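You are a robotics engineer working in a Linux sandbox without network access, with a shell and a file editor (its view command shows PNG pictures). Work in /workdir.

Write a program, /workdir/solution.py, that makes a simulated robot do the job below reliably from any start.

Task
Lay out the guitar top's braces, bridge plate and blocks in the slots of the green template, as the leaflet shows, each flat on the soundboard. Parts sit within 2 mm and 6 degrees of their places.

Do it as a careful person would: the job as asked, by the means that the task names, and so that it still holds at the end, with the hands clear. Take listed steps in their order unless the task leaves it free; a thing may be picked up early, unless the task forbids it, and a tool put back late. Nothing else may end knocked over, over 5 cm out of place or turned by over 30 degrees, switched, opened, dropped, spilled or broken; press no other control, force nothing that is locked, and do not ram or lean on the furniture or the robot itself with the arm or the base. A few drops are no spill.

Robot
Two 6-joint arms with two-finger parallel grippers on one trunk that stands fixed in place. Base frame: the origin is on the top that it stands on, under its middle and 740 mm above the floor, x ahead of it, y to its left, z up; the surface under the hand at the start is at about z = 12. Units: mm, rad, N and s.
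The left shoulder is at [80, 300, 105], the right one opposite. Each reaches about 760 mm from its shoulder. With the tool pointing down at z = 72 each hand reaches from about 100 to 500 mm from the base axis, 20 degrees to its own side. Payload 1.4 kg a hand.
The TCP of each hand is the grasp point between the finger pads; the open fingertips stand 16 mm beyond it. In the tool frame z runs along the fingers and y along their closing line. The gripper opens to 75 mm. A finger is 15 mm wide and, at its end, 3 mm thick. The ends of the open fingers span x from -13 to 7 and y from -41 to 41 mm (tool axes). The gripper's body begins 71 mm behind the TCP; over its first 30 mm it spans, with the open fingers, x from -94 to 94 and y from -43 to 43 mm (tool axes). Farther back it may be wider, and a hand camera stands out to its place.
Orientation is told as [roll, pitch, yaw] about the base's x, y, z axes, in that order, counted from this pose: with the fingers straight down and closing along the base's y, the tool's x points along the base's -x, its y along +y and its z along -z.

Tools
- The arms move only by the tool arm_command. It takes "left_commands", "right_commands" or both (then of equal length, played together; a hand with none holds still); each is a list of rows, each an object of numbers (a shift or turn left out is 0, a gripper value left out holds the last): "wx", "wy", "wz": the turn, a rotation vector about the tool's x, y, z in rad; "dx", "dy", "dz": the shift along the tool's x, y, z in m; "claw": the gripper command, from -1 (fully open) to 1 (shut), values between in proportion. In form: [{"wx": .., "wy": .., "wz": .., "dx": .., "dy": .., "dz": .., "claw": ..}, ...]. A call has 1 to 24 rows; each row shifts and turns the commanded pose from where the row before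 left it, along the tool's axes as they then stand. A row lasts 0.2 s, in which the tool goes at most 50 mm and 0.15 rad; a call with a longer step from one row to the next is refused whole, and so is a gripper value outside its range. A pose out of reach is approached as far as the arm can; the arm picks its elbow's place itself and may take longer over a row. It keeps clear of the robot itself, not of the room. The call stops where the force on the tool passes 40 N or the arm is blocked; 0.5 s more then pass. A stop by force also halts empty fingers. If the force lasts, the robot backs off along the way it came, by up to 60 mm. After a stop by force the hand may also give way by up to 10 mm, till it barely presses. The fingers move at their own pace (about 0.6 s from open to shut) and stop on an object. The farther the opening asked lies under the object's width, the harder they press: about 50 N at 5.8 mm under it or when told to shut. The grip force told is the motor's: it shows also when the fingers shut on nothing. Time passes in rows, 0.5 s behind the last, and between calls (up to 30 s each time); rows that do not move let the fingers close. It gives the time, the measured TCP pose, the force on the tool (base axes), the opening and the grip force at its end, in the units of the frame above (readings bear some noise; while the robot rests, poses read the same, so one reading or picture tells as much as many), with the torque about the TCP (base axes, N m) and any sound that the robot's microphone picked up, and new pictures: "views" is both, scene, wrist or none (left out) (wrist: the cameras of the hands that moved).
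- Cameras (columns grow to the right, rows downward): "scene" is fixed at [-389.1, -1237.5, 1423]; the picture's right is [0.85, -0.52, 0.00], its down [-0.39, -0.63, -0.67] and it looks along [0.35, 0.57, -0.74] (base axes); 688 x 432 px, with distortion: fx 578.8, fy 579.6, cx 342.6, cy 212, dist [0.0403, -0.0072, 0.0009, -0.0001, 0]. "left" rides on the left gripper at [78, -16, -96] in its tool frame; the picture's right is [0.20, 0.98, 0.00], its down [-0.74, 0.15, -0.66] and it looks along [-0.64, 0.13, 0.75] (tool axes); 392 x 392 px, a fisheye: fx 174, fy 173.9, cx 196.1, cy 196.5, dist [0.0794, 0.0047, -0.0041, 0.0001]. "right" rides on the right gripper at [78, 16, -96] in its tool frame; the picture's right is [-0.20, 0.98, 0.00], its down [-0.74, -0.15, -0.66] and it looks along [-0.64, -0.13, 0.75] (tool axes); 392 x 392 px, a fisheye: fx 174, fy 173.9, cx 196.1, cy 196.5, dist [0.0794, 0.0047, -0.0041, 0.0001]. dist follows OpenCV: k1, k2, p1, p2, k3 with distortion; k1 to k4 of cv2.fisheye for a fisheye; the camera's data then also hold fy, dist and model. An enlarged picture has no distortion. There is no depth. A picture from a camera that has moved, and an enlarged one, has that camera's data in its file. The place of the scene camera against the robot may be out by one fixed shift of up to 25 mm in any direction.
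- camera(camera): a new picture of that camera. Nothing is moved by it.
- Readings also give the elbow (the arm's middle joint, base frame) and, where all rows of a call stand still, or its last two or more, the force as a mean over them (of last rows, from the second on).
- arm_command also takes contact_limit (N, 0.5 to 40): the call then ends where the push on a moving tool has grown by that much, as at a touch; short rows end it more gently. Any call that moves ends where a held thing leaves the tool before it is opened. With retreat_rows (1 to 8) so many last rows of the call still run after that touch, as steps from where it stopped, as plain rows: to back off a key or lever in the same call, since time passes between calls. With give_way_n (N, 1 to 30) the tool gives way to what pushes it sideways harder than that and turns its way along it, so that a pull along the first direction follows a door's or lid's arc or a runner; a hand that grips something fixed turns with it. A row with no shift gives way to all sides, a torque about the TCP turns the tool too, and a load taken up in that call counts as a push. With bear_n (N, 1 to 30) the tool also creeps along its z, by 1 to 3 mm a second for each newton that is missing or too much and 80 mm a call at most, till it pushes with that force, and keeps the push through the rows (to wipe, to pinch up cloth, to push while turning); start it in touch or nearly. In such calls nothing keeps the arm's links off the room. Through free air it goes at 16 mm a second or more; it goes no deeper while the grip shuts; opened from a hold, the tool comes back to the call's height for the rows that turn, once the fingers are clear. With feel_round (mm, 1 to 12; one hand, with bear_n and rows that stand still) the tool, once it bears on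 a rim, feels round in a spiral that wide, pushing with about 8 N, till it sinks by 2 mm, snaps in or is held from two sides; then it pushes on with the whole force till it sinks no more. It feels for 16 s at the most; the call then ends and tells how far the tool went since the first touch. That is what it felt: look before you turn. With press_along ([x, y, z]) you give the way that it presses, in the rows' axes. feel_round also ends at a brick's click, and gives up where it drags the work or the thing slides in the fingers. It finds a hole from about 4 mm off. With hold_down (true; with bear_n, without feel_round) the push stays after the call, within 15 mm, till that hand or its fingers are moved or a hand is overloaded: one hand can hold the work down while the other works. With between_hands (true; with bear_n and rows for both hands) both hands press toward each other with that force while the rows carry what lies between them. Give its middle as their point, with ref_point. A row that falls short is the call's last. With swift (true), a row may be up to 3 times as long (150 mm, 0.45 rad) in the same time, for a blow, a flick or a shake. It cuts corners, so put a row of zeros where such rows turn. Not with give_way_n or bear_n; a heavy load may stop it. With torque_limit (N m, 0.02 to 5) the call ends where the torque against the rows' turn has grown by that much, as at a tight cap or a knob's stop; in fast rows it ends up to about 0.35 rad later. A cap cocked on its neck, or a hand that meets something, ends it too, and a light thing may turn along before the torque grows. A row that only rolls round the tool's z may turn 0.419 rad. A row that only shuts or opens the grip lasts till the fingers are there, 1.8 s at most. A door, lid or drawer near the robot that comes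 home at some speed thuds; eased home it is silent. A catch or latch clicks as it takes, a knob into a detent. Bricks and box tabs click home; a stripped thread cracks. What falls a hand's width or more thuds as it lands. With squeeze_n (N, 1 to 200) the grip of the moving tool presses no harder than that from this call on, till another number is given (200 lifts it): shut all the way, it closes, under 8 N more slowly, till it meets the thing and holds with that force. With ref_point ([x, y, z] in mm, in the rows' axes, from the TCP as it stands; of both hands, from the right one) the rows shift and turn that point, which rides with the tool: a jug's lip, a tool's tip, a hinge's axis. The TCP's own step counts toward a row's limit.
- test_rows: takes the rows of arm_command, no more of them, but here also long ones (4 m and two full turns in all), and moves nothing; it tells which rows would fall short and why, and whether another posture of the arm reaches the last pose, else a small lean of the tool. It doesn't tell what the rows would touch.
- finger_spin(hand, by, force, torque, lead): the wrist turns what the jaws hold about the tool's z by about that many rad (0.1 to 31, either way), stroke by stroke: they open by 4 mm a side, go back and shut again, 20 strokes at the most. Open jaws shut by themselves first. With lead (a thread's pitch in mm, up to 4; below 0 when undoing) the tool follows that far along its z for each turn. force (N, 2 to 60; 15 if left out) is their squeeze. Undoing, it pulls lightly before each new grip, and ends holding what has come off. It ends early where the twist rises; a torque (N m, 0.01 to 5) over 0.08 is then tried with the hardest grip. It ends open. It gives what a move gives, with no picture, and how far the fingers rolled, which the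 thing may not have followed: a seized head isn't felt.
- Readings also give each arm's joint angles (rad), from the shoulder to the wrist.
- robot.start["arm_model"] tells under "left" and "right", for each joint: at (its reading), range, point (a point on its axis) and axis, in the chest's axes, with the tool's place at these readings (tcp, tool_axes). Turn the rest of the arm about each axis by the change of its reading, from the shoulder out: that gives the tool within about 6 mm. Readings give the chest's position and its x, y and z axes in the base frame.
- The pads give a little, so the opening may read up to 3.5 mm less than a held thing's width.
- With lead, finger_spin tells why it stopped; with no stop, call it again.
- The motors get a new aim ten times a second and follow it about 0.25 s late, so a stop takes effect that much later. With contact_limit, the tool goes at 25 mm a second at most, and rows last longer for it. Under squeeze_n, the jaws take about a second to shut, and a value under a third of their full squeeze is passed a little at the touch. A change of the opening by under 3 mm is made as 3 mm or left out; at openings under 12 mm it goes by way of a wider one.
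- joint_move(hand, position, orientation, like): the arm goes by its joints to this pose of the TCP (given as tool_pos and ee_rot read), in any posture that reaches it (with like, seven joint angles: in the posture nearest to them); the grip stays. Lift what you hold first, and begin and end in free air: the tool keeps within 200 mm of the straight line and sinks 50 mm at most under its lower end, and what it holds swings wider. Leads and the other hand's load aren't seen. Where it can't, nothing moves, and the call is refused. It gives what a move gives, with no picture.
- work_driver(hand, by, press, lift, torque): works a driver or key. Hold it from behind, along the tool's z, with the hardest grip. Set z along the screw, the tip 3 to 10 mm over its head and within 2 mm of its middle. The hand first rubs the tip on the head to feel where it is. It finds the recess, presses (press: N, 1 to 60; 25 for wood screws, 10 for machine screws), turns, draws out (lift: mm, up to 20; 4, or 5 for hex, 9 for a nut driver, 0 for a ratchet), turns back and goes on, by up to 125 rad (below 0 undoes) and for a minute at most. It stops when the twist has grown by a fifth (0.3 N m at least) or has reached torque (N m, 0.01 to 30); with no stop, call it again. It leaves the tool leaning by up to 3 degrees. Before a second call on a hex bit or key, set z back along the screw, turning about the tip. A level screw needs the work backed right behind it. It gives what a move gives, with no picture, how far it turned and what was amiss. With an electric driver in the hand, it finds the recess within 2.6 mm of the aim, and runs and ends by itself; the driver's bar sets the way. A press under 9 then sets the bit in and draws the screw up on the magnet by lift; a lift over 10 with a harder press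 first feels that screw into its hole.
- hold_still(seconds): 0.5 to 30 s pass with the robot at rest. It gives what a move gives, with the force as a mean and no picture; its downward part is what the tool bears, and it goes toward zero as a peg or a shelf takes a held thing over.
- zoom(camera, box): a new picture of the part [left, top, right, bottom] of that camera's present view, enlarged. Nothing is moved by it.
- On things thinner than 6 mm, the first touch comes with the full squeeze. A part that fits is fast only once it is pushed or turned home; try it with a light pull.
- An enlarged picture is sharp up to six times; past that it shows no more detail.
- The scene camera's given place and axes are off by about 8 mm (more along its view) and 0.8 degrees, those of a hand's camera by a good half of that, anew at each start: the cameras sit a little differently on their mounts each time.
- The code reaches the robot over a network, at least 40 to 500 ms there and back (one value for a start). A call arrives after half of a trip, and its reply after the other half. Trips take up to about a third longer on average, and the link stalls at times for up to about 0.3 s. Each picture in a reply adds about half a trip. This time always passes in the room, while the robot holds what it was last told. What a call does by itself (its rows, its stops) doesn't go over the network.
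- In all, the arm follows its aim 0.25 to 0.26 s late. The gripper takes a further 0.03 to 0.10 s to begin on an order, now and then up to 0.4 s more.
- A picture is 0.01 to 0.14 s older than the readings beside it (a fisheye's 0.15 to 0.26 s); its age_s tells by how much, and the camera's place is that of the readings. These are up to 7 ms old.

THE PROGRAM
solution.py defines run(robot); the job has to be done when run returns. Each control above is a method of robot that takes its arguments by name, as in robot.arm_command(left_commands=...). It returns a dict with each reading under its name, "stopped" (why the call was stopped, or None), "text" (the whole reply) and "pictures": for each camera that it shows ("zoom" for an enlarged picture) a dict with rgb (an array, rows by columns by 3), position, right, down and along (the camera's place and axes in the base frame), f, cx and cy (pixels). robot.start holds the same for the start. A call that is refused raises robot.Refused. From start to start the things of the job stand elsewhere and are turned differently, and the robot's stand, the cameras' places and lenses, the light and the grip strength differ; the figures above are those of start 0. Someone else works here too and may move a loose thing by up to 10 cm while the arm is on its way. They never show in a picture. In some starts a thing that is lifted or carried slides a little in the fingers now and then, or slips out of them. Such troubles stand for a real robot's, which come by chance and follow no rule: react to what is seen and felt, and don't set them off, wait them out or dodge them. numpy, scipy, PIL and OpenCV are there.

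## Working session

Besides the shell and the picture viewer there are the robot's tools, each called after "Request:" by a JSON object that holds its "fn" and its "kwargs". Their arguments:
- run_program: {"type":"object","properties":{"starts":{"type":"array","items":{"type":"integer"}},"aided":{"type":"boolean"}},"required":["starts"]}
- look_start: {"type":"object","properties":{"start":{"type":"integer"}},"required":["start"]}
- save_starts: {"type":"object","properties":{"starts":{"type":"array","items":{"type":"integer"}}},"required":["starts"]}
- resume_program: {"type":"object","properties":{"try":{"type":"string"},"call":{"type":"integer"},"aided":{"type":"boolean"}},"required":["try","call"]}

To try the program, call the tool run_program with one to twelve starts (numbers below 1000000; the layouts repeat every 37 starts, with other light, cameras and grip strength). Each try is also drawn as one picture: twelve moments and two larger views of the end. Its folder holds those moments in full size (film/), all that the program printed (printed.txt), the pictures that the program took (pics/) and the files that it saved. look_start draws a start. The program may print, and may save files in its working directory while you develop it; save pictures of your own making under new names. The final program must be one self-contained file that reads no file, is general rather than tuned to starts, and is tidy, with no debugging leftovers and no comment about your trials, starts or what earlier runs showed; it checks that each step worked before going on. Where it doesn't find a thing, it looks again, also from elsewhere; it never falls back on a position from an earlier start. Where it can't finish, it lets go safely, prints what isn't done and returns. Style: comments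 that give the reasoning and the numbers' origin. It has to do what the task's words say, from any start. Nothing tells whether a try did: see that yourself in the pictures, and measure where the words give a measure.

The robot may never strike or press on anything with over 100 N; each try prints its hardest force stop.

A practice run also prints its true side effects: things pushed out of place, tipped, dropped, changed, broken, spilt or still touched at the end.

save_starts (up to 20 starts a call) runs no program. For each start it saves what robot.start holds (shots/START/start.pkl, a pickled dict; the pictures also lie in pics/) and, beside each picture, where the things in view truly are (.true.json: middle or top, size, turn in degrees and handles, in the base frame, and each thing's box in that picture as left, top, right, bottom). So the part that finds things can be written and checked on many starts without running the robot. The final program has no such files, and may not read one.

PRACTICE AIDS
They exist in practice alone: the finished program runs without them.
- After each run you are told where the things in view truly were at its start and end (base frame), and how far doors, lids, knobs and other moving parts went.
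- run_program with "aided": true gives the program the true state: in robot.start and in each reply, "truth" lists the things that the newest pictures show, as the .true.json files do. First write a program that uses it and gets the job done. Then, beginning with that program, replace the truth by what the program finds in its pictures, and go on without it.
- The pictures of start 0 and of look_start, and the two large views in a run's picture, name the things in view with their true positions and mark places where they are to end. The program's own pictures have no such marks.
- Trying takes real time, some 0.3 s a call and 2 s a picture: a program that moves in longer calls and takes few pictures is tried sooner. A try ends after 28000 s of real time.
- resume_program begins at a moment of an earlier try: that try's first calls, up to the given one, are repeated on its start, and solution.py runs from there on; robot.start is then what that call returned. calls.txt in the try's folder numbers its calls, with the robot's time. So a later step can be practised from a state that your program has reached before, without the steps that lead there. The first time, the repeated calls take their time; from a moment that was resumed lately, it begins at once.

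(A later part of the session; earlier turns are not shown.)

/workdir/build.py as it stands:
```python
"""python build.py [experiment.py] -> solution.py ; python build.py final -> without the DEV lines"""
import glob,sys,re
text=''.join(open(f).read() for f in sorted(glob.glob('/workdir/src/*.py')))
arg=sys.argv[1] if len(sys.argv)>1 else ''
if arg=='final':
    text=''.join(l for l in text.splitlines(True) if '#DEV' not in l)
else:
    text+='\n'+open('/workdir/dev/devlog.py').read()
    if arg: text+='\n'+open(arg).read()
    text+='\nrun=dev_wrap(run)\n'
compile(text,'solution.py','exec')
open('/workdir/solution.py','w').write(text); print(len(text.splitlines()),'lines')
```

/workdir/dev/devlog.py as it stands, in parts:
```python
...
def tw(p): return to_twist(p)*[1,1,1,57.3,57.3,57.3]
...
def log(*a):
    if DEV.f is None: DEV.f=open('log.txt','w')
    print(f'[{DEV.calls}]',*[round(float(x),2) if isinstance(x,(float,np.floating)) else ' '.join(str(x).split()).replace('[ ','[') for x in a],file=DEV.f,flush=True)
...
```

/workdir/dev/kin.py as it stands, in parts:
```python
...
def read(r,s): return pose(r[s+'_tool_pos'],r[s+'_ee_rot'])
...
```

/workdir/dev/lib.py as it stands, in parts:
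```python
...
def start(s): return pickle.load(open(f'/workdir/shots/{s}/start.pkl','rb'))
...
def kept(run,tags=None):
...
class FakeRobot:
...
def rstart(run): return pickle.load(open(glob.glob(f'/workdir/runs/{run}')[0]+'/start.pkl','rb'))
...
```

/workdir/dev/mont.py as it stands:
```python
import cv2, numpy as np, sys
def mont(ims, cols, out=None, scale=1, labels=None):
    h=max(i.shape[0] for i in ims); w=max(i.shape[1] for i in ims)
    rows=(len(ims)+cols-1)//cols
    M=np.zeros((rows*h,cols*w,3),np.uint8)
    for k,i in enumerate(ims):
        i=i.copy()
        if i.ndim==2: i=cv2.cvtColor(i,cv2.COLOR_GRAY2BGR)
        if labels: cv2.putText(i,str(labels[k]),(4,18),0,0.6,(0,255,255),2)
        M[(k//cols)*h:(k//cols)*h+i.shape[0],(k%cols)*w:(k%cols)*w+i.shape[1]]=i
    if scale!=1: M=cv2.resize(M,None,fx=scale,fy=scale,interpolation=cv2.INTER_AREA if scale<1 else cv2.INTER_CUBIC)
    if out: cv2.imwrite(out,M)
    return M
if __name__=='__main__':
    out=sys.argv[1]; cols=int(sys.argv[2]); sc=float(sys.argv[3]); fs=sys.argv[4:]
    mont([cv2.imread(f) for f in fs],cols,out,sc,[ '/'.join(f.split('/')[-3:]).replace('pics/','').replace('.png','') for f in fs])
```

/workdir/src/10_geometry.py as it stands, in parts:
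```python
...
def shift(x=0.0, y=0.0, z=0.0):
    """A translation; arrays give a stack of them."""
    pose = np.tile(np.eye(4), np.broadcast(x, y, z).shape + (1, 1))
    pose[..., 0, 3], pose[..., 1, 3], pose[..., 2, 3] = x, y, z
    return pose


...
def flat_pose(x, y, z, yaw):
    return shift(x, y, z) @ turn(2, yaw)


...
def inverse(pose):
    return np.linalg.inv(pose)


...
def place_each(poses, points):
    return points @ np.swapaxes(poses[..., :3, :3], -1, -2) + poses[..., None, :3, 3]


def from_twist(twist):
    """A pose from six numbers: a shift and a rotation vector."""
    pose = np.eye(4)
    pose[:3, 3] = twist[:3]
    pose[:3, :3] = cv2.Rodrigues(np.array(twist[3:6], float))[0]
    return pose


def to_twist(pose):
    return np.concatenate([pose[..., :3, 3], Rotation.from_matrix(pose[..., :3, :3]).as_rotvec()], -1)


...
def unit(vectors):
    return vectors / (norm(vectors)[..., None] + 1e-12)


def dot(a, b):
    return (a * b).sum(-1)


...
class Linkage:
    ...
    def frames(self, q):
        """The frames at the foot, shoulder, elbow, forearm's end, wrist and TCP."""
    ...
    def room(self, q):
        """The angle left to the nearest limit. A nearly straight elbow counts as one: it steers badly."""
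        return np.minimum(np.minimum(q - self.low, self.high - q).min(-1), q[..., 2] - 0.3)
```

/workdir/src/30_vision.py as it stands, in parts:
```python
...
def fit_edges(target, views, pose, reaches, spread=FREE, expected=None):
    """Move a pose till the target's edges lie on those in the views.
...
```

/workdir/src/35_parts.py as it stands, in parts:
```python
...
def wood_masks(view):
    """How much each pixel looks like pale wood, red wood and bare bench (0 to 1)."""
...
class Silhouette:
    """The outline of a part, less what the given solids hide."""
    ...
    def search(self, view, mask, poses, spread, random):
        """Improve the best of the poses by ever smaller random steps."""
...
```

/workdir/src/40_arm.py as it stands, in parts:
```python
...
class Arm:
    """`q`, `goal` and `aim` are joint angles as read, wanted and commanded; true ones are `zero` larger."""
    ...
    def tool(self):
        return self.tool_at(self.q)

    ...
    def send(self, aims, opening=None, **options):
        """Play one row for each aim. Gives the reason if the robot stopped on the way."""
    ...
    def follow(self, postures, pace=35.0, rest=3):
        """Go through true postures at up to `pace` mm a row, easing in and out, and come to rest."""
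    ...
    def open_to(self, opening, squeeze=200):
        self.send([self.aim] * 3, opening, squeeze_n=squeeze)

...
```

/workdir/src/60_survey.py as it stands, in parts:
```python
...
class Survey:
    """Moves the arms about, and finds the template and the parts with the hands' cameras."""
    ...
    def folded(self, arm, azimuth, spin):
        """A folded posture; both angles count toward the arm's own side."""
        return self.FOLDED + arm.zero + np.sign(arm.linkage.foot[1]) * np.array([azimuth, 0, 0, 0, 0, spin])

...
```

```bash
cd /workdir/dev; cat > t14.py <<'E'
from lib import *
run=sys.argv[1]; A={x:Arm(FakeRobot(rstart(run)),x) for x in('left','right')}
for _,n,side,a0,a1,q,aims,F,text in kept(run,['send']):
    L=A[side].linkage
    if side==sys.argv[2]: print(n,len(aims),(1000*(q-a1)).round(),tw(inverse(L.tool(a1))@L.tool(q)).round(1),'room',L.room(aims).min().round(2), [l[:90] for l in text.splitlines() if not l.startswith(('left_','right_','clock','chest'))][:2])
E
python t14.py 016_start0 left
```

```text
1 3 [-1. -2.  2. -2.  0.  1.] [-0.1 -0.2  0.  -0.  -0.1  0. ] room 0.16 ["left joints allow a turn about the tool's z of: [2.094, -2.094]"]
3 3 [-1. -2.  2. -2.  0.  1.] [-0.1 -0.3  0.  -0.  -0.1  0. ] room 0.16 ["left joints allow a turn about the tool's z of: [2.094, -2.094]"]
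5 3 [-1. -2.  2. -2.  0.  1.] [-0.1 -0.4  0.  -0.  -0.1  0. ] room 0.16 ["left joints allow a turn about the tool's z of: [2.094, -2.094]"]
7 22 [ 5. -3.  5. -9. -8. -7.] [-0.8 -0.2  0.8  0.3 -0.4  0.2] room 0.09 ["left joints allow a turn about the tool's z of: [2.443, -2.443]"]
15 18 [  5.   1.  -3.  -8.  -2. -11.] [-0.8 -2.3 -0.3  0.6 -0.1  0.4] room 0.09 ["left joints allow a turn about the tool's z of: [4.014, -0.524]"]
17 10 [-16.  -6.   8.   2.   6.   8.] [ 2.5  2.7  0.2 -0.2  0.2  0.3] room 0.09 ["left joints allow a turn about the tool's z of: [4.189, -0.349]"]
19 10 [ 7. -7.  7.  5.  5.  5.] [-2.   2.7  0.3 -0.3 -0.5 -0.6] room 0.09 ["left joints allow a turn about the tool's z of: [4.014, -0.524]"]
21 10 [10. -1. -1.  4. -3.  2.] [-1.6  0.6 -0.2 -0.2 -0.2 -0.5] room 0.09 ["left joints allow a turn about the tool's z of: [4.014, -0.524]"]
23 10 [15. -1.  5. -4. -4.  0.] [-2.4 -0.1  1.2 -0.  -0.3 -0.7] room 0.09 ["left joints allow a turn about the tool's z of: [4.014, -0.524]"]
25 16 [ -9.   4. -15.   1.  -1.  21.] [-3.2 -2.6 -2.2  0.4 -0.6 -0.8] room 0.09 ["left joints allow a turn about the tool's z of: [2.443, -2.443]"]
48 24 [  1.   4.  -9.  14.   5. -12.] [ 0.2  2.5 -0.4 -0.6  0.2  0.5] room 0.11 ["left joints allow a turn about the tool's z of: [2.618, -1.396]"]
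49 5 [ -2.   5. -13.  19.  10. -11.] [ 0.7  1.8 -0.8 -0.8  0.2  0.6] room 0.49 ["left joints allow a turn about the tool's z of: [2.793, -1.396]"]
51 13 [  1.   3. -12.  -9.  -5. -10.] [ 0.2 -4.2 -1.8  1.   0.2  0.6] room 0.07 ["left joints allow a turn about the tool's z of: [0.175, -0.349]"]
53 24 [ 1.  5.  0. 13. -8. 16.] [ 0.8 -5.4  1.9  1.1  0.1 -0.7] room 0.09 ["left joints allow a turn about the tool's z of: [0.873, -3.142]"]
54 8 [ 2.  5.  2.  7. -9.  4.] [-1.  -4.   2.5  0.8 -0.4 -0.1] room 0.49 ["left joints allow a turn about the tool's z of: [0.349, -3.665]"]
56 9 [  2.  -7.  14. -18.   5.   9.] [ 2.5  0.6 -0.5 -0.5  0.5 -0.7] room 0.19 ["left joints allow a turn about the tool's z of: [0.175, -0.349]"]
58 24 [  4.  -7.  22. -26.   5. -25.] [ 0.8  3.2  2.8 -0.7 -0.2  1.2] room 0.2 ["left joints allow a turn about the tool's z of: [1.222, -2.967]"]
59 14 [-13.  -3.   4. -13.  14.  -0.] [-2.2  0.1  0.7 -0.4 -0.7  0.6] room 0.09 ["left joints allow a turn about the tool's z of: [2.443, -2.443]"]
```

```bash
cd /workdir; python build.py dev/e8.py
```

```text
1424 lines
```

Request:
{"fn": "resume_program", "kwargs": {"try": "015_start0", "call": 61, "aided": true}}

```text
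start 0: the program ran to its end; ended at 146 s after 20 calls; force stops 0; side effects: top flat is still touched; picture: runs/017_start0/film.png
truly, at the start (base frame, mm): lower cross brace middle [360.0, 31.0, 8.0], turned 10.0 degrees; upper cross brace middle [383.0, -484.0, 8.0], turned 4.0 degrees; transverse bar middle [336.0, -28.0, 8.0], turned -1.0 degrees; flat brace middle [279.0, 106.0, 8.0], turned 6.0 degrees; long tone bar middle [294.0, -541.0, 7.0], turned 0.0 degrees; short tone bar middle [60.0, -453.0, 7.0], turned -139.0 degrees; long finger brace middle [89.0, -130.0, 6.0], turned -116.0 degrees; short finger brace middle [122.0, 50.0, 6.0], turned -14.0 degrees; long finger brace middle [210.0, -604.0, 6.0], turned 117.0 degrees; short finger brace middle [150.0, -464.0, 6.0], turned 140.0 degrees; bridge plate middle [421.0, -596.0, 10.0], turned 3.0 degrees; neck block middle [268.0, 189.0, 29.0], turned 120.0 degrees; end block middle [473.0, 115.0, 33.0], turned 24.0 degrees; pickup cover middle [429.0, 340.0, 12.0], turned -95.0 degrees; maple spacer middle [359.0, 285.0, 5.0], turned -87.0 degrees; pole piece middle [299.0, 315.0, 19.0], turned -90.0 degrees
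truly, at the end (base frame, mm): lower cross brace middle [360.0, 31.0, 8.0], turned 10.0 degrees; upper cross brace middle [383.0, -484.0, 8.0], turned 4.0 degrees; transverse bar middle [336.0, -28.0, 8.0], turned -1.0 degrees; flat brace middle [351.0, -88.0, 24.0], turned 3.0 degrees; long tone bar middle [294.0, -541.0, 7.0], turned 0.0 degrees; short tone bar middle [60.0, -453.0, 7.0], turned -139.0 degrees; long finger brace middle [210.0, -604.0, 6.0], turned 117.0 degrees; short finger brace middle [150.0, -464.0, 6.0], turned 140.0 degrees; bridge plate middle [421.0, -596.0, 10.0], turned 3.0 degrees; neck block middle [268.0, 189.0, 29.0], turned 120.0 degrees; end block middle [473.0, 115.0, 33.0], turned 24.0 degrees; leaflet middle [631.0, -220.0, 133.0], turned -88.0 degrees; maple spacer middle [359.0, 285.0, 5.0], turned -87.0 degrees; pickup cover middle [429.0, 340.0, 12.0], turned -95.0 degrees
```

```bash
cd /workdir/dev; ls ../runs | tail -1; head -c 600 ../runs/017*/log.txt; sed -i "s/rstart(run)/start(0)/; s/not l.startswith(('left_'/not l.startswith(('left joints','right joints','left_'/" t14.py; python t14.py '017*' left
```

```text
017_start0
[61] restored /workdir/runs/015_start0/cp/61.pkl 0.5
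[63] box [125.52 32.14 261.34 158.08] [-0.56 -1.31 0.51 -0.23]
[64] track flat brace 0.93 65 [-12.75 1.32 -0.66 0.01 0.39 2.03] z 4.09
[64] ===== flat brace [(np.float64(0.16088654459904805), 0, 0)]
[66] box [134.87 102.56 261.3 230.96] [-0.39 -0.61 0.42 0.21]
[67] track flat brace 0.76 42 [5.74 0.63 1.27 -0.05 0.21 -2.47] z 5.32
[68] glide off [11.11 -0.55 4.27 0.16 1.53 -2.05] dq [-11.6 -5.2 32.4 -10.6 -20.9 48.7] F [-1.12 0.48 1.56]
[68] box [135.75 123.32 263.43 251.59] [-0.38 -0.46 0.42 0.34]
[69] track flat brace 0.73 43 [-0.32 -0.26 062 19 [ 22. -36.  80. -21.  -2.  10.] [ 8.3 13.9  5.2 -0.3  0.6 -2.3] room 0.11 []
65 3 [ 19. -31.  76. -21.  -1.  12.] [ 7.8 13.3  5.8 -0.4  0.7 -2.2] room 0.34 []
66 10 [ -7.  -3.  28.   2. -30.  34.] [11.8  1.1  3.4 -0.   2.3 -1.4] room 0.35 []
68 9 [-13.  -8.  31.  -2. -12.  57.] [11.4  0.4  3.1 -0.3  1.3 -2.4] room 0.57 []
70 5 [ -9. -16.  31.  10. -21.  52.] [13.2  2.2  0.5 -0.2  1.9 -2.4] room 0.73 []
71 4 [ -9. -21.  31.  14. -23.  50.] [13.3  2.1 -1.1  0.   1.9 -2.3] room 0.77 []
72 4 [ -8. -23.  31.  14. -27.  49.] [13.5  2.  -1.7  0.2  2.  -2.3] room 0.77 []
73 4 [-10.  -9.  41. -17. -22.  49.] [12.1  0.   4.9  0.4  1.5 -2.2] room 0.72 []
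74 3 [-10. -10.  41. -16. -22.  49.] [12.3  0.1  4.7  0.4  1.5 -2.2] room 0.72 []
76 7 [ -9.  -5.  36. -19.  -9.  37.] [ 8.1  1.1  6.3 -0.1  0.9 -1.5] room 0.57 []
77 14 [ 11. -29.  65. -34. -32.  16.] [ 2.6  2.2  1.7  0.9  1.5 -1.5] room 0.13 []
78 7 [  7. -14.  55. -11. -28.  22.] [ 7.2  5.6  5.6 -0.5  2.3 -1.5] room 0.17 []
81 1 [  7. -14.  55. -11. -28.  22.] [ 7.2  5.6  5.6 -0.5  2.3 -1.5] room 0.24 []
```

```bash
cd /workdir; cat > dev/e9.py <<'E'
def run(robot):
    S=Survey(robot); a,b=S.arms
    P=S.folded(a,1.3,0); Q=np.array([-.3,.3,1.2,1.45,0,.8]); R=np.array([.3,.3,1.2,1.45,.2,-.8])
    def probe(tag):
        g=a.goal; a.send([g+a.FRICTION*k for k in (2.5,2.5,-2,-2,1.5,1.5,-1.2,-1.2,.9,.9,-.5,-.5,0,0)])
        D=a.linkage.tool(a.q)@inverse(a.linkage.tool(a.aim))
        log(tag,(a.linkage.tool(a.q)-a.linkage.tool(a.aim))[:3,3].round(1),tw(D)[3:])
    a.follow([S.FOLDED]); probe('start')
    for k in range(2):
        a.follow([P]); probe('P'); a.follow([S.FOLDED,Q]); probe('Q')
    for k in range(2):
        a.follow([S.FOLDED,P]); a.follow([S.FOLDED,Q]); probe('P,Q no probe')
    for k in range(2):
        a.follow([S.FOLDED,P],rest=0); a.follow([S.FOLDED,Q]); probe('P rest0,Q')
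    for k in range(2):
        a.follow([S.FOLDED,P]); a.send([a.aim]*3); a.follow([S.FOLDED,Q]); probe('P,still,Q')
    for k in range(2):
        a.follow([S.FOLDED,P]); a.open_to(20+10*k); a.follow([S.FOLDED,Q]); probe('P,claw,Q')
    for k in range(2):
        a.follow([S.FOLDED,P]); b.follow([b.posture+[0,-.05,0,0,0,0]]); a.follow([S.FOLDED,Q]); probe('P,other,Q')
E
python build.py dev/e9.py
```

```text
1416 lines
```

Request:
{"fn": "run_program", "kwargs": {"starts": [0]}}

```text
start 0: the program ran to its end; ended at 185 s after 46 calls; force stops 0; side effects: none; picture: runs/018_start0/film.png
truly, at the start (base frame, mm): lower cross brace middle [360.0, 31.0, 8.0], turned 10.0 degrees; upper cross brace middle [383.0, -484.0, 8.0], turned 4.0 degrees; transverse bar middle [336.0, -28.0, 8.0], turned -1.0 degrees; flat brace middle [279.0, 106.0, 8.0], turned 6.0 degrees; long tone bar middle [294.0, -541.0, 7.0], turned 0.0 degrees; short tone bar middle [60.0, -453.0, 7.0], turned -139.0 degrees; long finger brace middle [89.0, -130.0, 6.0], turned -116.0 degrees; short finger brace middle [122.0, 50.0, 6.0], turned -14.0 degrees; long finger brace middle [210.0, -604.0, 6.0], turned 117.0 degrees; short finger brace middle [150.0, -464.0, 6.0], turned 140.0 degrees; bridge plate middle [421.0, -596.0, 10.0], turned 3.0 degrees; neck block middle [268.0, 189.0, 29.0], turned 120.0 degrees; end block middle [473.0, 115.0, 33.0], turned 24.0 degrees; pickup cover middle [429.0, 340.0, 12.0], turned -95.0 degrees; maple spacer middle [359.0, 285.0, 5.0], turned -87.0 degrees; pole piece middle [299.0, 315.0, 19.0], turned -90.0 degrees
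truly, at the end (base frame, mm): lower cross brace middle [360.0, 31.0, 8.0], turned 10.0 degrees; upper cross brace middle [383.0, -484.0, 8.0], turned 4.0 degrees; transverse bar middle [336.0, -28.0, 8.0], turned -1.0 degrees; flat brace middle [279.0, 106.0, 8.0], turned 6.0 degrees; long tone bar middle [294.0, -541.0, 7.0], turned 0.0 degrees; short tone bar middle [60.0, -453.0, 7.0], turned -139.0 degrees; long finger brace middle [89.0, -130.0, 6.0], turned -116.0 degrees; short finger brace middle [122.0, 50.0, 6.0], turned -14.0 degrees; long finger brace middle [210.0, -604.0, 6.0], turned 117.0 degrees; short finger brace middle [150.0, -464.0, 6.0], turned 140.0 degrees; bridge plate middle [421.0, -596.0, 10.0], turned 3.0 degrees; neck block middle [268.0, 189.0, 29.0], turned 120.0 degrees; end block middle [473.0, 115.0, 33.0], turned 24.0 degrees; maple spacer middle [359.0, 285.0, 5.0], turned -87.0 degrees; pole piece middle [299.0, 275.0, 19.0], turned -90.0 degrees; pickup cover middle [429.0, 340.0, 12.0], turned -95.0 degrees
```

```bash
cd /workdir; cat runs/018*/log.txt
```

```text
[2] start [-0.2 0.6 0. ] [0.09 0.09 -0.1 ]
[4] P [0.2 -1.1 0.1] [0.02 -0.01 -0.06]
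[6] Q [0. -0.1 -0.4] [-0.04 -0.02 -0.19]
[8] P [-0.8 -1. -0.1] [-0.22 -0.03 0.33]
[10] Q [-0.3 0.1 -0.7] [0.04 -0.04 -0.3 ]
[13] P,Q no probe [0.4 0.5 -0.7] [0.07 -0.09 0.1 ]
[16] P,Q no probe [-0.3 -0.4 0.8] [0.06 -0.09 -0.07]
[19] P rest0,Q [1.2 0.3 0.1] [-0.01 -0.07 -0.07]
[22] P rest0,Q [-0.1 -0.4 1.3] [0.09 -0.14 0.05]
[26] P,still,Q [1.4 0.4 0.3] [0. -0.32 0.02]
[30] P,still,Q [-0.8 0.7 -1.2] [0.18 0.17 0.08]
[34] P,claw,Q [-0.9 0.5 -0.9] [0.31 0.05 -0.03]
[38] P,claw,Q [-1.1 1.1 -1. ] [0.2 0.25 -0.03]
[42] P,other,Q [0.9 -0.8 -0.3] [0.1 -0.27 -0.08]
[46] P,other,Q [0.8 0.4 0.9] [0.07 -0.09 0.05]
[46] end: pics 3 clock 185.1 real 80.65 cpu 0.24
```

```bash
cd /workdir/dev; cat > t15.py <<'E'
from lib import *
L=Arm(FakeRobot(start(0)),'left').linkage
K=kept('017*',['send']); Ds=[L.tool(q)@inverse(L.tool(a1)) for _,n,side,a0,a1,q,aims,F,text in K[:4]]
for D in Ds: print(tw(D))
_,n,side,a0,a1,q,aims,F,text=K[0]
for a in [a0,*aims[::2]]: print(a,L.tool(a)[:3,3].round(),tw(inverse(L.tool(a))@Ds[2]@L.tool(a)).round(1))
print(text)
E
python t15.py
```

```text
[-10.35  -4.6    0.93  -0.05   1.57   1.78]
[-10.13  -4.58   0.84   0.03   1.67   1.7 ]
[-11.65  -6.56   5.5   -0.46   2.33   1.32]
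[ -7.42 -11.09   1.95  -0.19   1.45   2.36]
[ 1.3  -0.55  1.35  1.69  0.01 -0.01] [104. 468. 288.] [ 5.3 10.  -0.7 -2.5  1.1  0.3]
[ 1.26 -0.53  1.36  1.67 -0.02  0.02] [120. 473. 286.] [ 5.6 10.3 -0.6 -2.5  1.1  0.2]
[ 1.08 -0.43  1.38  1.63 -0.08  0.09] [171. 473. 267.] [ 7.  11.   0.4 -2.4  1.3 -0.2]
[ 0.87 -0.32  1.4   1.6  -0.14  0.16] [229. 454. 244.] [ 8.3 11.9  1.8 -2.2  1.4 -0.8]
[ 0.68 -0.22  1.42  1.56 -0.2   0.24] [278. 420. 220.] [ 9.  12.5  3.3 -1.9  1.5 -1.2]
[ 0.49 -0.12  1.44  1.53 -0.26  0.31] [315. 372. 195.] [ 9.3 12.8  4.8 -1.6  1.5 -1.6]
[ 0.3  -0.02  1.46  1.5  -0.32  0.38] [338. 316. 171.] [ 9.1 12.6  6.1 -1.1  1.5 -1.9]
[ 0.12  0.08  1.48  1.47 -0.37  0.44] [347. 256. 146.] [ 8.6 11.8  7.2 -0.7  1.6 -2.1]
[-0.03  0.16  1.5   1.44 -0.42  0.5 ] [342. 206. 126.] [ 8.1 10.8  7.9 -0.3  1.6 -2.2]
[-0.06  0.17  1.5   1.44 -0.43  0.51] [340. 196. 122.] [ 8.  10.5  8.  -0.3  1.6 -2.2]
[-0.06  0.17  1.5   1.44 -0.43  0.51] [340. 196. 122.] [ 8.  10.5  8.  -0.3  1.6 -2.2]
clock: 122.9
left_tool_pos: [326.5, 202.2, 113.8]
left_ee_rot: [-0.382, 0.196, 0.443]
left_ft_force: [0.5, 0.8, 1.0]
left_mean force: [0.44, 0.38, 1.37]
left_torque: [0.03, 0.02, -0.04]
left_width: 20.0
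left_grip_force: 0.1
left_joint angles: [0.035, 0.136, 0.0, 1.819, 1.175, 1.143, 0.518]
left_elbow: [116.1, 298.0, 366.8]
right_tool_pos: [105.5, -468.3, 289.0]
right_ee_rot: [0.003, -0.663, -1.311]
right_ft_force: [0.0, 0.4, 0.1]
right_mean force: [0.23, -0.17, -0.1]
right_torque: [-0.05, -0.06, 0.01]
right_width: 9.9
right_grip_force: 0.1
right_joint angles: [-1.307, -0.557, 0.0, 1.593, 1.44, 1.571, 0.003]
right_elbow: [29.1, -185.1, 328.9]
left joints allow a turn about the tool's z of: [2.793, -1.571]
chest position: [0.0, -0.1, 105.2]
chest axes: [[1.0, 0.0, 0.0], [0.0, 1.0, 0.0], [0.0, 0.0, 1.0]]
```

```bash
cd /workdir/dev; cat >> t15.py <<'E'
print('----')
P=L.tool(np.array([a0,*aims])); st=inverse(P[:-1])@P[1:]
for i in range(16):
    X=P[0]
    for j,s in enumerate(st):
        if j!=i: X=X@s
    print(i,tw(st[i]).round(1),tw(inverse(X)@L.tool(q)).round(1))
E
python t15.py | sed -n '/----/,$p' | head -8; python - <<'E'
from lib import *
st=rstart('017*'); print(st['left_tool_pos'],st['left_ee_rot'],st['left_joint angles'])
E
```

```text
----
0 [ -5.6 -13.5   7.3   3.1   0.4   0.1] [ 1.  -0.  -2.1  1.2  0.1  0.4]
1 [ -1.5 -18.7  11.    3.7   2.2   1.8] [11.9 -7.   4.4  1.8  2.2  1.6]
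2 [ -0.1 -28.4  16.1   5.1   3.5   2.7] [ 14.7 -17.3   5.8   2.8   3.3   3.1]
3 [  2.  -28.2  16.3   4.5   3.8   2.7] [ 15.4 -16.9   8.4   2.7   3.7   2.6]
4 [  3.9 -27.9  16.5   4.    4.    2.6] [ 16.2 -16.3  10.8   2.5   4.    2.2]
5 [  5.8 -27.3  16.9   3.5   4.1   2.6] [ 17.1 -15.5  13.1   2.3   4.3   1.8]
6 [  7.5 -26.6  17.3   3.    4.3   2.5] [ 18.1 -14.5  15.3   2.    4.5   1.5]
[90.2, 465.8, 283.4] [0.04, -0.645, 1.307] [-1.379, -0.572, 0.0, 1.618, 1.45, 1.567, -0.058]
```

```bash
cd /workdir; cat > solution.py <<'E'
def run(robot):
    print([l for l in robot.start['text'].splitlines() if not l.startswith(('right','chest'))])
E
sed -n 55,62p runs/015_start0/calls.txt; sed -n 55,62p runs/016_start0/calls.txt; grep -i stop runs/015_start*/log.txt
```

```text
55 104.3 s zoom
56 108.5 s arm_command
57 108.6 s zoom
58 114.8 s arm_command
59 116.8 s arm_command
60 116.9 s camera
61 118.3 s arm_command
62 122.9 s arm_command
55 105.4 s zoom
56 108.0 s arm_command
57 108.1 s zoom
58 114.6 s arm_command
59 118.0 s arm_command
runs/015_start7/log.txt:[55] stop row 7 (row 7: the arm would meet the other arm; short by 4.0 mm and 0.035 rad)
```

Request:
{"fn": "resume_program", "kwargs": {"try": "015_start0", "call": 59}}

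```text
start 0: the program ran to its end; ended at 117 s after 0 calls; force stops 0; side effects: none; picture: runs/019_start0/film.png
truly, at the start (base frame, mm): lower cross brace middle [360.0, 31.0, 8.0], turned 10.0 degrees; upper cross brace middle [383.0, -484.0, 8.0], turned 4.0 degrees; transverse bar middle [336.0, -28.0, 8.0], turned -1.0 degrees; flat brace middle [279.0, 106.0, 8.0], turned 6.0 degrees; long tone bar middle [294.0, -541.0, 7.0], turned 0.0 degrees; short tone bar middle [60.0, -453.0, 7.0], turned -139.0 degrees; long finger brace middle [89.0, -130.0, 6.0], turned -116.0 degrees; short finger brace middle [122.0, 50.0, 6.0], turned -14.0 degrees; long finger brace middle [210.0, -604.0, 6.0], turned 117.0 degrees; short finger brace middle [150.0, -464.0, 6.0], turned 140.0 degrees; bridge plate middle [421.0, -596.0, 10.0], turned 3.0 degrees; neck block middle [268.0, 189.0, 29.0], turned 120.0 degrees; end block middle [473.0, 115.0, 33.0], turned 24.0 degrees; pickup cover middle [429.0, 340.0, 12.0], turned -95.0 degrees; maple spacer middle [359.0, 285.0, 5.0], turned -87.0 degrees; pole piece middle [299.0, 315.0, 19.0], turned -90.0 degrees
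truly, at the end (base frame, mm): lower cross brace middle [360.0, 31.0, 8.0], turned 10.0 degrees; upper cross brace middle [383.0, -484.0, 8.0], turned 4.0 degrees; transverse bar middle [336.0, -28.0, 8.0], turned -1.0 degrees; flat brace middle [279.0, 106.0, 8.0], turned 6.0 degrees; long tone bar middle [294.0, -541.0, 7.0], turned 0.0 degrees; short tone bar middle [60.0, -453.0, 7.0], turned -139.0 degrees; long finger brace middle [210.0, -604.0, 6.0], turned 117.0 degrees; short finger brace middle [150.0, -464.0, 6.0], turned 140.0 degrees; bridge plate middle [421.0, -596.0, 10.0], turned 3.0 degrees; neck block middle [268.0, 189.0, 29.0], turned 120.0 degrees; end block middle [473.0, 115.0, 33.0], turned 24.0 degrees; pole piece middle [254.0, 395.0, 19.0], turned -90.0 degrees; pole piece middle [254.0, 355.0, 19.0], turned -90.0 degrees; bar magnet middle [247.0, 530.0, 5.0], turned -86.0 degrees; pole piece middle [299.0, 395.0, 19.0], turned -90.0 degrees; pole piece middle [254.0, 315.0, 19.0], turned -90.0 degrees
['clock: 116.8', 'left_tool_pos: [89.5, 466.4, 284.4]', 'left_ee_rot: [0.035, -0.652, 1.318]', 'left_ft_force: [1.3, 1.4, 1.5]', 'left_torque: [0.09, -0.05, 0.03]', 'left_width: 9.9', 'left_grip_force: 0.0', 'left_joint angles: [-1.389, -0.574, 0.0, 1.618, 1.445, 1.562, -0.058]', 'left_elbow: [38.2, 178.0, 327.2]', "left joints allow a turn about the tool's z of: [2.443, -2.094]"]
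```

```bash
cd /workdir/dev; cat > t16.py <<'E'
from lib import *
RUNS=['011_start1','012_start4','014_start36','014_start32','014_start19','014_start7']
rng=np.random.default_rng(0)
for run in RUNS:
    arms=[Arm(FakeRobot(rstart(run)),x) for x in('left','right')]
    _,n,sight,mounts,values=kept(run,['sightings'])[0]
    obs={'left':[],'right':[]}
    for _,n,v,z,sh,pose in kept(run,['part']):
        if z.focal[0]<170: z=v
        if sh.height<8 or sh.notch: continue
        s=Silhouette(sh); m=wood_masks(z)[sh.wood]
        P=np.array([pose@from_twist(rng.normal(size=6)*[7,7,3,0,0,.025]) for i in range(1500)])
        p=s.search(z,m,P,np.array([3,3,3,0,0,3/sh.length]),rng)
        f=fit_edges(s,[z],p,(4,2,1.2,.8,.5),(30,30,30,.03,.03,1))
        if f.share>.85: obs[z.side].append((z.q,(inverse(z.pose)@f.pose)[:3,3],pose[:3,3]))
    def model(arm,q,own):
        fr=arm.linkage.frames(q); m=place_each(fr[-1],np.array([[-30,0,-110.]]))[:,0]
        lever=np.stack([np.cross(fr[l][:,:3,a],m-fr[l][:,:3,3])[:,2] for l,a in((0,2),(1,1),(2,1),(3,1),(4,0),(4,2))],1)
        return arm.linkage.tool(q+own[:6]-lever*np.r_[0,own[12:16],0]/100)
    def mis(x,flex,parts,detail=False):
        T=flat_pose(*x[:4]); E=[[(x[2]-19)/.3]]; D=[]
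        for arm,mt,own in zip(arms,mounts,x[4:].reshape(2,16)):
            E.append(own/([.02,.012,.012,.04,.04,.04]+[.2]*3+[.006]*3+[flex]*4))
            q,c,w=map(np.array,zip(*sight[arm.side])); M=from_twist(own[6:12])@mt
            E.append((w@to_twist(inverse(T@c)@model(arm,q,own)@M)[...,None]).ravel())
            q,pc,pt=map(np.array,zip(*obs[arm.side])); C=model(arm,q,own)@M
            d=np.einsum('nij,nj->ni',C[:,:3,:3],pc); e=d+C[:,:3,3]-pt; u=unit(d); al=dot(e,u)[:,None]*u
            E.append(parts*((e-al)/1+al/2.5).ravel()); D.append(e)
        return np.vstack(D) if detail else np.concatenate(E)
    x0=np.r_[values[:4],np.c_[values[4:].reshape(2,12),np.zeros((2,4))].ravel()]
    out=[]
    for flex,parts in((1e-6,0),(1e-6,1),(.03,1)):
        r=least_squares(mis,x0,args=(flex,parts),loss='soft_l1',f_scale=2,x_scale='jac'); out.append(f'{r.cost:.0f} {np.sqrt((mis(r.x,flex,parts,True)**2).mean(0)).round(1)}')
    print(run,out,(1000*r.x[4:].reshape(2,16)[:,12:]).round(1).tolist())
E
python t16.py
```

```text
011_start1 ['97 [7.4 9.  2.1]', '215 [4.6 4.4 1.8]', '195 [4.1 4.3 2.7]'] [[-3.0, 0.3, 0.3, 1.3], [2.6, -7.7, 14.9, -2.5]]
012_start4 ['73 [10.9  6.5  3.4]', '267 [9.6 5.2 4.4]', '242 [7.7 5.8 4.1]'] [[0.6, 0.3, 52.4, -0.9], [1.2, 1.7, -5.2, -8.6]]Traceback (most recent call last):
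  File "/workdir/dev/t16.py", line 33, in <module>
    r=least_squares(mis,x0,args=(flex,parts),loss='soft_l1',f_scale=2,x_scale='jac'); out.append(f'{r.cost:.0f} {np.sqrt((mis(r.x,flex,parts,True)**2).mean(0)).round(1)}')
    return func(*args, **kwargs)
    vector_fun = VectorFunction(
        fun_wrapped,
    ...<6 lines>...
        workers=workers
    )
    self._update_fun()
    ~~~~~~~~~~~~~~~~^^
    self.f = self.fun_wrapped(xp_copy(self.x))
             ~~~~~~~~~~~~~~~~^^^^^^^^^^^^^^^^^
    return np.atleast_1d(self.fun(x))
                         ~~~~~~~~^^^
    return self.f(x, *self.args, **self.kwargs)
           ~~~~~~^^^^^^^^^^^^^^^^^^^^^^^^^^^^^^
  File "/workdir/dev/t16.py", line 26, in mis
    q,pc,pt=map(np.array,zip(*obs[arm.side])); C=model(arm,q,own)@M
    ^^^^^^^
ValueError: not enough values to unpack (expected 3, got 0)
```

```bash
cd /workdir/dev; python - <<'E'
s=open('t16.py').read()
a=s.index('    def model')
s=s[:a]+'''    def model(arm,q,own):
        L=copy.copy(arm.linkage); fr=L.frames(q); m=place_each(fr[-1],np.array([[-30,0,-110.]]))[:,0]
        lever=np.stack([np.cross(fr[l][:,:3,a],m-fr[l][:,:3,3])[:,2] for l,a in((0,2),(1,1),(2,1),(3,1),(4,0),(4,2))],1)
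        L.lengths=L.lengths+own[21:24]
        B=shift(*L.foot)@from_twist(np.r_[own[16:21],0])@shift(*-L.foot)
        return B@L.tool(q+own[:6]-lever*np.r_[0,own[12:16],0]/100+own[24:30]*(q-[0,0,1.3,1.3,0,0]))
    def mis(x,on,parts,detail=False):
        T=flat_pose(*x[:4]); E=[[(x[2]-19)/.3]]; D=[]; f=lambda k,v:v if k in on else v*1e-4
        for arm,mt,own in zip(arms,mounts,x[4:].reshape(2,30)):
            E.append(own/([.02,.012,.012,.04,.04,.04]+[.2]*3+[.006]*3+[f('f',.02)]*4+[f('b',8)]*3+[f('t',.02)]*2+[f('l',4)]*3+[f('g',.02)]*6))
            q,c,w=map(np.array,zip(*sight[arm.side])); M=from_twist(own[6:12])@mt
            E.append((w@to_twist(inverse(T@c)@model(arm,q,own)@M)[...,None]).ravel())
            if not obs[arm.side]: continue
            q,pc,pt=map(np.array,zip(*obs[arm.side])); C=model(arm,q,own)@M
            d=np.einsum('nij,nj->ni',C[:,:3,:3],pc); e=d+C[:,:3,3]-pt; u=unit(d); al=dot(e,u)[:,None]*u
            E.append(parts*((e-al)/1+al/2.5).ravel()); D.append(np.c_[e,pt])
        return np.vstack(D) if detail else np.concatenate(E)
    x0=np.r_[values[:4],np.c_[values[4:].reshape(2,12),np.zeros((2,18))].ravel()]
    out=[]
    for on in('','b','t','l','g'):
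        r=least_squares(mis,x0,args=(on,1),loss='soft_l1',f_scale=2,x_scale='jac',max_nfev=25); out.append(f'{on} {r.cost:.0f} {np.sqrt((mis(r.x,on,1,True)[:,:3]**2).mean(0)).round(1)}')
    print(run,out,(1000*r.x[4:].reshape(2,30)[:,24:]).round().tolist())
'''
open('t16.py','w').write(s)
E
python t16.py
```

```text
011_start1 [' 215 [4.6 4.4 1.8]', 'b 122 [1.  2.2 1.7]', 't 183 [6.7 3.5 2.4]', 'l 198 [4.6 3.6 1.9]', 'g 162 [3.6 2.8 2.1]'] [[-20.0, -9.0, -0.0, 10.0, -5.0, 5.0], [-12.0, 6.0, 1.0, -0.0, -8.0, -1.0]]
012_start4 [' 267 [9.6 5.2 4.4]', 'b 120 [1.5 1.7 3. ]', 't 228 [11.2  4.2  3.5]', 'l 255 [8.6 6.  4.5]', 'g 221 [7.5 4.  4.4]'] [[-21.0, -12.0, -2.0, -17.0, -1.0, 5.0], [-14.0, 9.0, 11.0, -8.0, -16.0, 9.0]]
014_start36 [' 168 [7.8 1.1 2.8]', 'b 72 [1.4 1.1 3. ]', 't 145 [7.6 1.3 3.8]', 'l 145 [6.9 1.6 2.8]', 'g 73 [2.6 2.  2.7]'] [[-9.0, 14.0, 22.0, 0.0, -9.0, -1.0], [13.0, 11.0, -5.0, -27.0, 0.0, -5.0]]
014_start32 [' 149 [4.7 2.3 2.7]', 'b 108 [1.4 2.4 2.6]', 't 86 [4.9 1.6 1.7]', 'l 139 [4.4 2.4 2.1]', 'g 96 [3.2 1.3 2.2]'] [[-11.0, 1.0, 3.0, -11.0, -13.0, 8.0], [-4.0, 29.0, 7.0, -4.0, -18.0, -1.0]]
014_start19 [' 277 [2.5 5.6 7. ]', 'b 111 [2.1 1.  4. ]', 't 200 [1.8 4.7 2.8]', 'l 207 [2.1 3.5 3.2]', 'g 144 [2.1 2.  4.4]'] [[22.0, 31.0, 5.0, 1.0, -0.0, -4.0], [-15.0, 2.0, -5.0, -32.0, -16.0, 4.0]]
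014_start7 [' 213 [3.5 5.  6.6]', 'b 141 [2.6 1.8 6.7]', 't 130 [4.7 3.6 2.4]', 'l 194 [3.2 3.9 6.5]', 'g 177 [2.9 3.8 5.7]'] [[-8.0, -11.0, -14.0, -25.0, 6.0, -1.0], [-3.0, 4.0, -6.0, -13.0, -6.0, 1.0]]
```

```bash
cd /workdir/dev; sed -i "s/for on in('','b','t','l','g')/for on in('btf','btg','bt')/; s/(1000\*r.x\[4:\].reshape(2,30)\[:,24:\]).round().tolist()/(r.x[4:].reshape(2,30)[:,[16,17,18,19,20,0]]*[1,1,1,1e3,1e3,1e3]).round().tolist()/" t16.py; python t16.py
```

```text
011_start1 ['btf 46 [0.5 0.3 0.8]', 'btg 46 [0.5 0.7 0.7]', 'bt 76 [1.1 1.1 1.4]'] [[11.0, -3.0, -3.0, -1.0, -19.0, 1.0], [9.0, -5.0, -5.0, -6.0, -26.0, -14.0]]
012_start4 ['btf 36 [0.6 0.6 0.9]', 'btg 41 [0.7 0.7 1. ]', 'bt 58 [0.8 1.1 1. ]'] [[19.0, -0.0, -2.0, 3.0, -17.0, -9.0], [9.0, 1.0, -1.0, 3.0, -25.0, 8.0]]
014_start36 ['btf 34 [0.7 0.8 1.6]', 'btg 30 [0.6 0.8 1.5]', 'bt 60 [1.3 1.  2. ]'] [[-3.0, -0.0, -2.0, 10.0, -7.0, -9.0], [-8.0, -0.0, -0.0, -1.0, -12.0, -7.0]]
014_start32 ['btf 30 [0.4 0.6 0.4]', 'btg 31 [0.6 0.7 1.1]', 'bt 49 [0.9 1.5 0.9]'] [[6.0, 1.0, 0.0, 3.0, -16.0, 8.0], [1.0, 1.0, 1.0, -4.0, -24.0, -8.0]]
014_start19 ['btf 51 [1.4 1.  2.5]', 'btg 54 [1.2 0.8 2.5]', 'bt 78 [1.9 1.1 2.1]'] [[-9.0, 5.0, 1.0, -0.0, -16.0, -5.0], [7.0, 4.0, -2.0, 7.0, -11.0, -0.0]]
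014_start7 ['btf 40 [1.  0.4 1.1]', 'btg 47 [1.4 0.6 1.5]', 'bt 68 [1.7 0.8 1.8]'] [[12.0, 2.0, -3.0, 15.0, -9.0, -2.0], [6.0, 5.0, -4.0, 1.0, -28.0, 5.0]]
```

```bash
cd /workdir/dev; sed -i "s/for on in('btf','btg','bt')/for on in('btfg','btfl','btf')/; s/    print(run,out,.*/    print(run,out,r.x[2]); print((r.x[4:].reshape(2,30)[:,[16,17,18,19,20,12,13,14,15,0,1,2,3,4,5,9,10,11]]*([1,1,1]+[1e3]*15)).round().astype(int))/" t16.py; python t16.py
```

```text
011_start1 ['btfg 42 [0.5 0.4 0.6]', 'btfl 44 [0.4 0.3 0.8]', 'btf 46 [0.5 0.3 0.8]'] 18.897455578899994
[[ 12  -3  -1  -1 -26   3   2   5  26   4   7   6  35   5 -47  -5  -3  -1]
 [ 12  -4  -1  -4 -31   3   1  10  22 -12   6  11  24  51  29   4  -4  -6]]
012_start4 ['btfg 34 [0.7 0.7 1.1]', 'btfl 35 [0.6 0.6 0.8]', 'btf 36 [0.6 0.6 0.9]'] 19.003581547427174
[[ 20  -1  -3   3 -18   1   3  -2  21  -8   5  -3  78  38  11  -7  -6   2]
 [ 11   1   1   1 -28   4   3  12  33   8   8   4  24 -18   7   3  -3  -3]]
014_start36 ['btfg 26 [0.5 0.8 1.6]', 'btfl 31 [0.6 0.8 1.5]', 'btf 34 [0.7 0.8 1.6]'] 18.956468922980008
[[  0  -2  -2  -1  -8   2   5  -2  -6 -11 -15  -5  -1  39  -3  -8  -6   2]
 [ -7   0  -1  -1 -10   5  -1  15  24  -7 -10  -1 -34  14 -21   8  -4   0]]
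014_start32 ['btfg 26 [0.5 0.5 1. ]', 'btfl 29 [0.4 0.5 0.6]', 'btf 30 [0.4 0.6 0.4]'] 18.890719994006012
[[  7   1   1   0 -20   3   5  11  22   5   4  -4   9 -16   4  -7  -5   0]
 [  2   2   1  -1 -25   5   3   0  23  -6  -5   5 -12  15  51   8  -3  -3]]
014_start19 ['btfg 46 [1.3 0.9 2.5]', 'btfl 48 [1.4 0.9 2.4]', 'btf 51 [1.4 1.  2.5]'] 19.109267405583704
[[ -8   3   1  -6 -20   3   3   2  31  -6   1   0 -49   7  68  -7  -2  -7]
 [  8   3   1   4 -18   3   4  12  28   1   0   2  12 -16  -7   5  -2  -1]]
014_start7 ['btfg 37 [0.8 0.4 1.1]', 'btfl 39 [1.  0.4 1.1]', 'btf 40 [1.  0.4 1.1]'] 19.05976155225169
[[ 11   0  -2   8 -12   0   5  10  11  -1  -4  -4  30  16  51  -7  -1  -4]
 [  6   5   0  -1 -30   3   4  13  22   5   9  -2   2 -16  93   3  -4  -1]]
```

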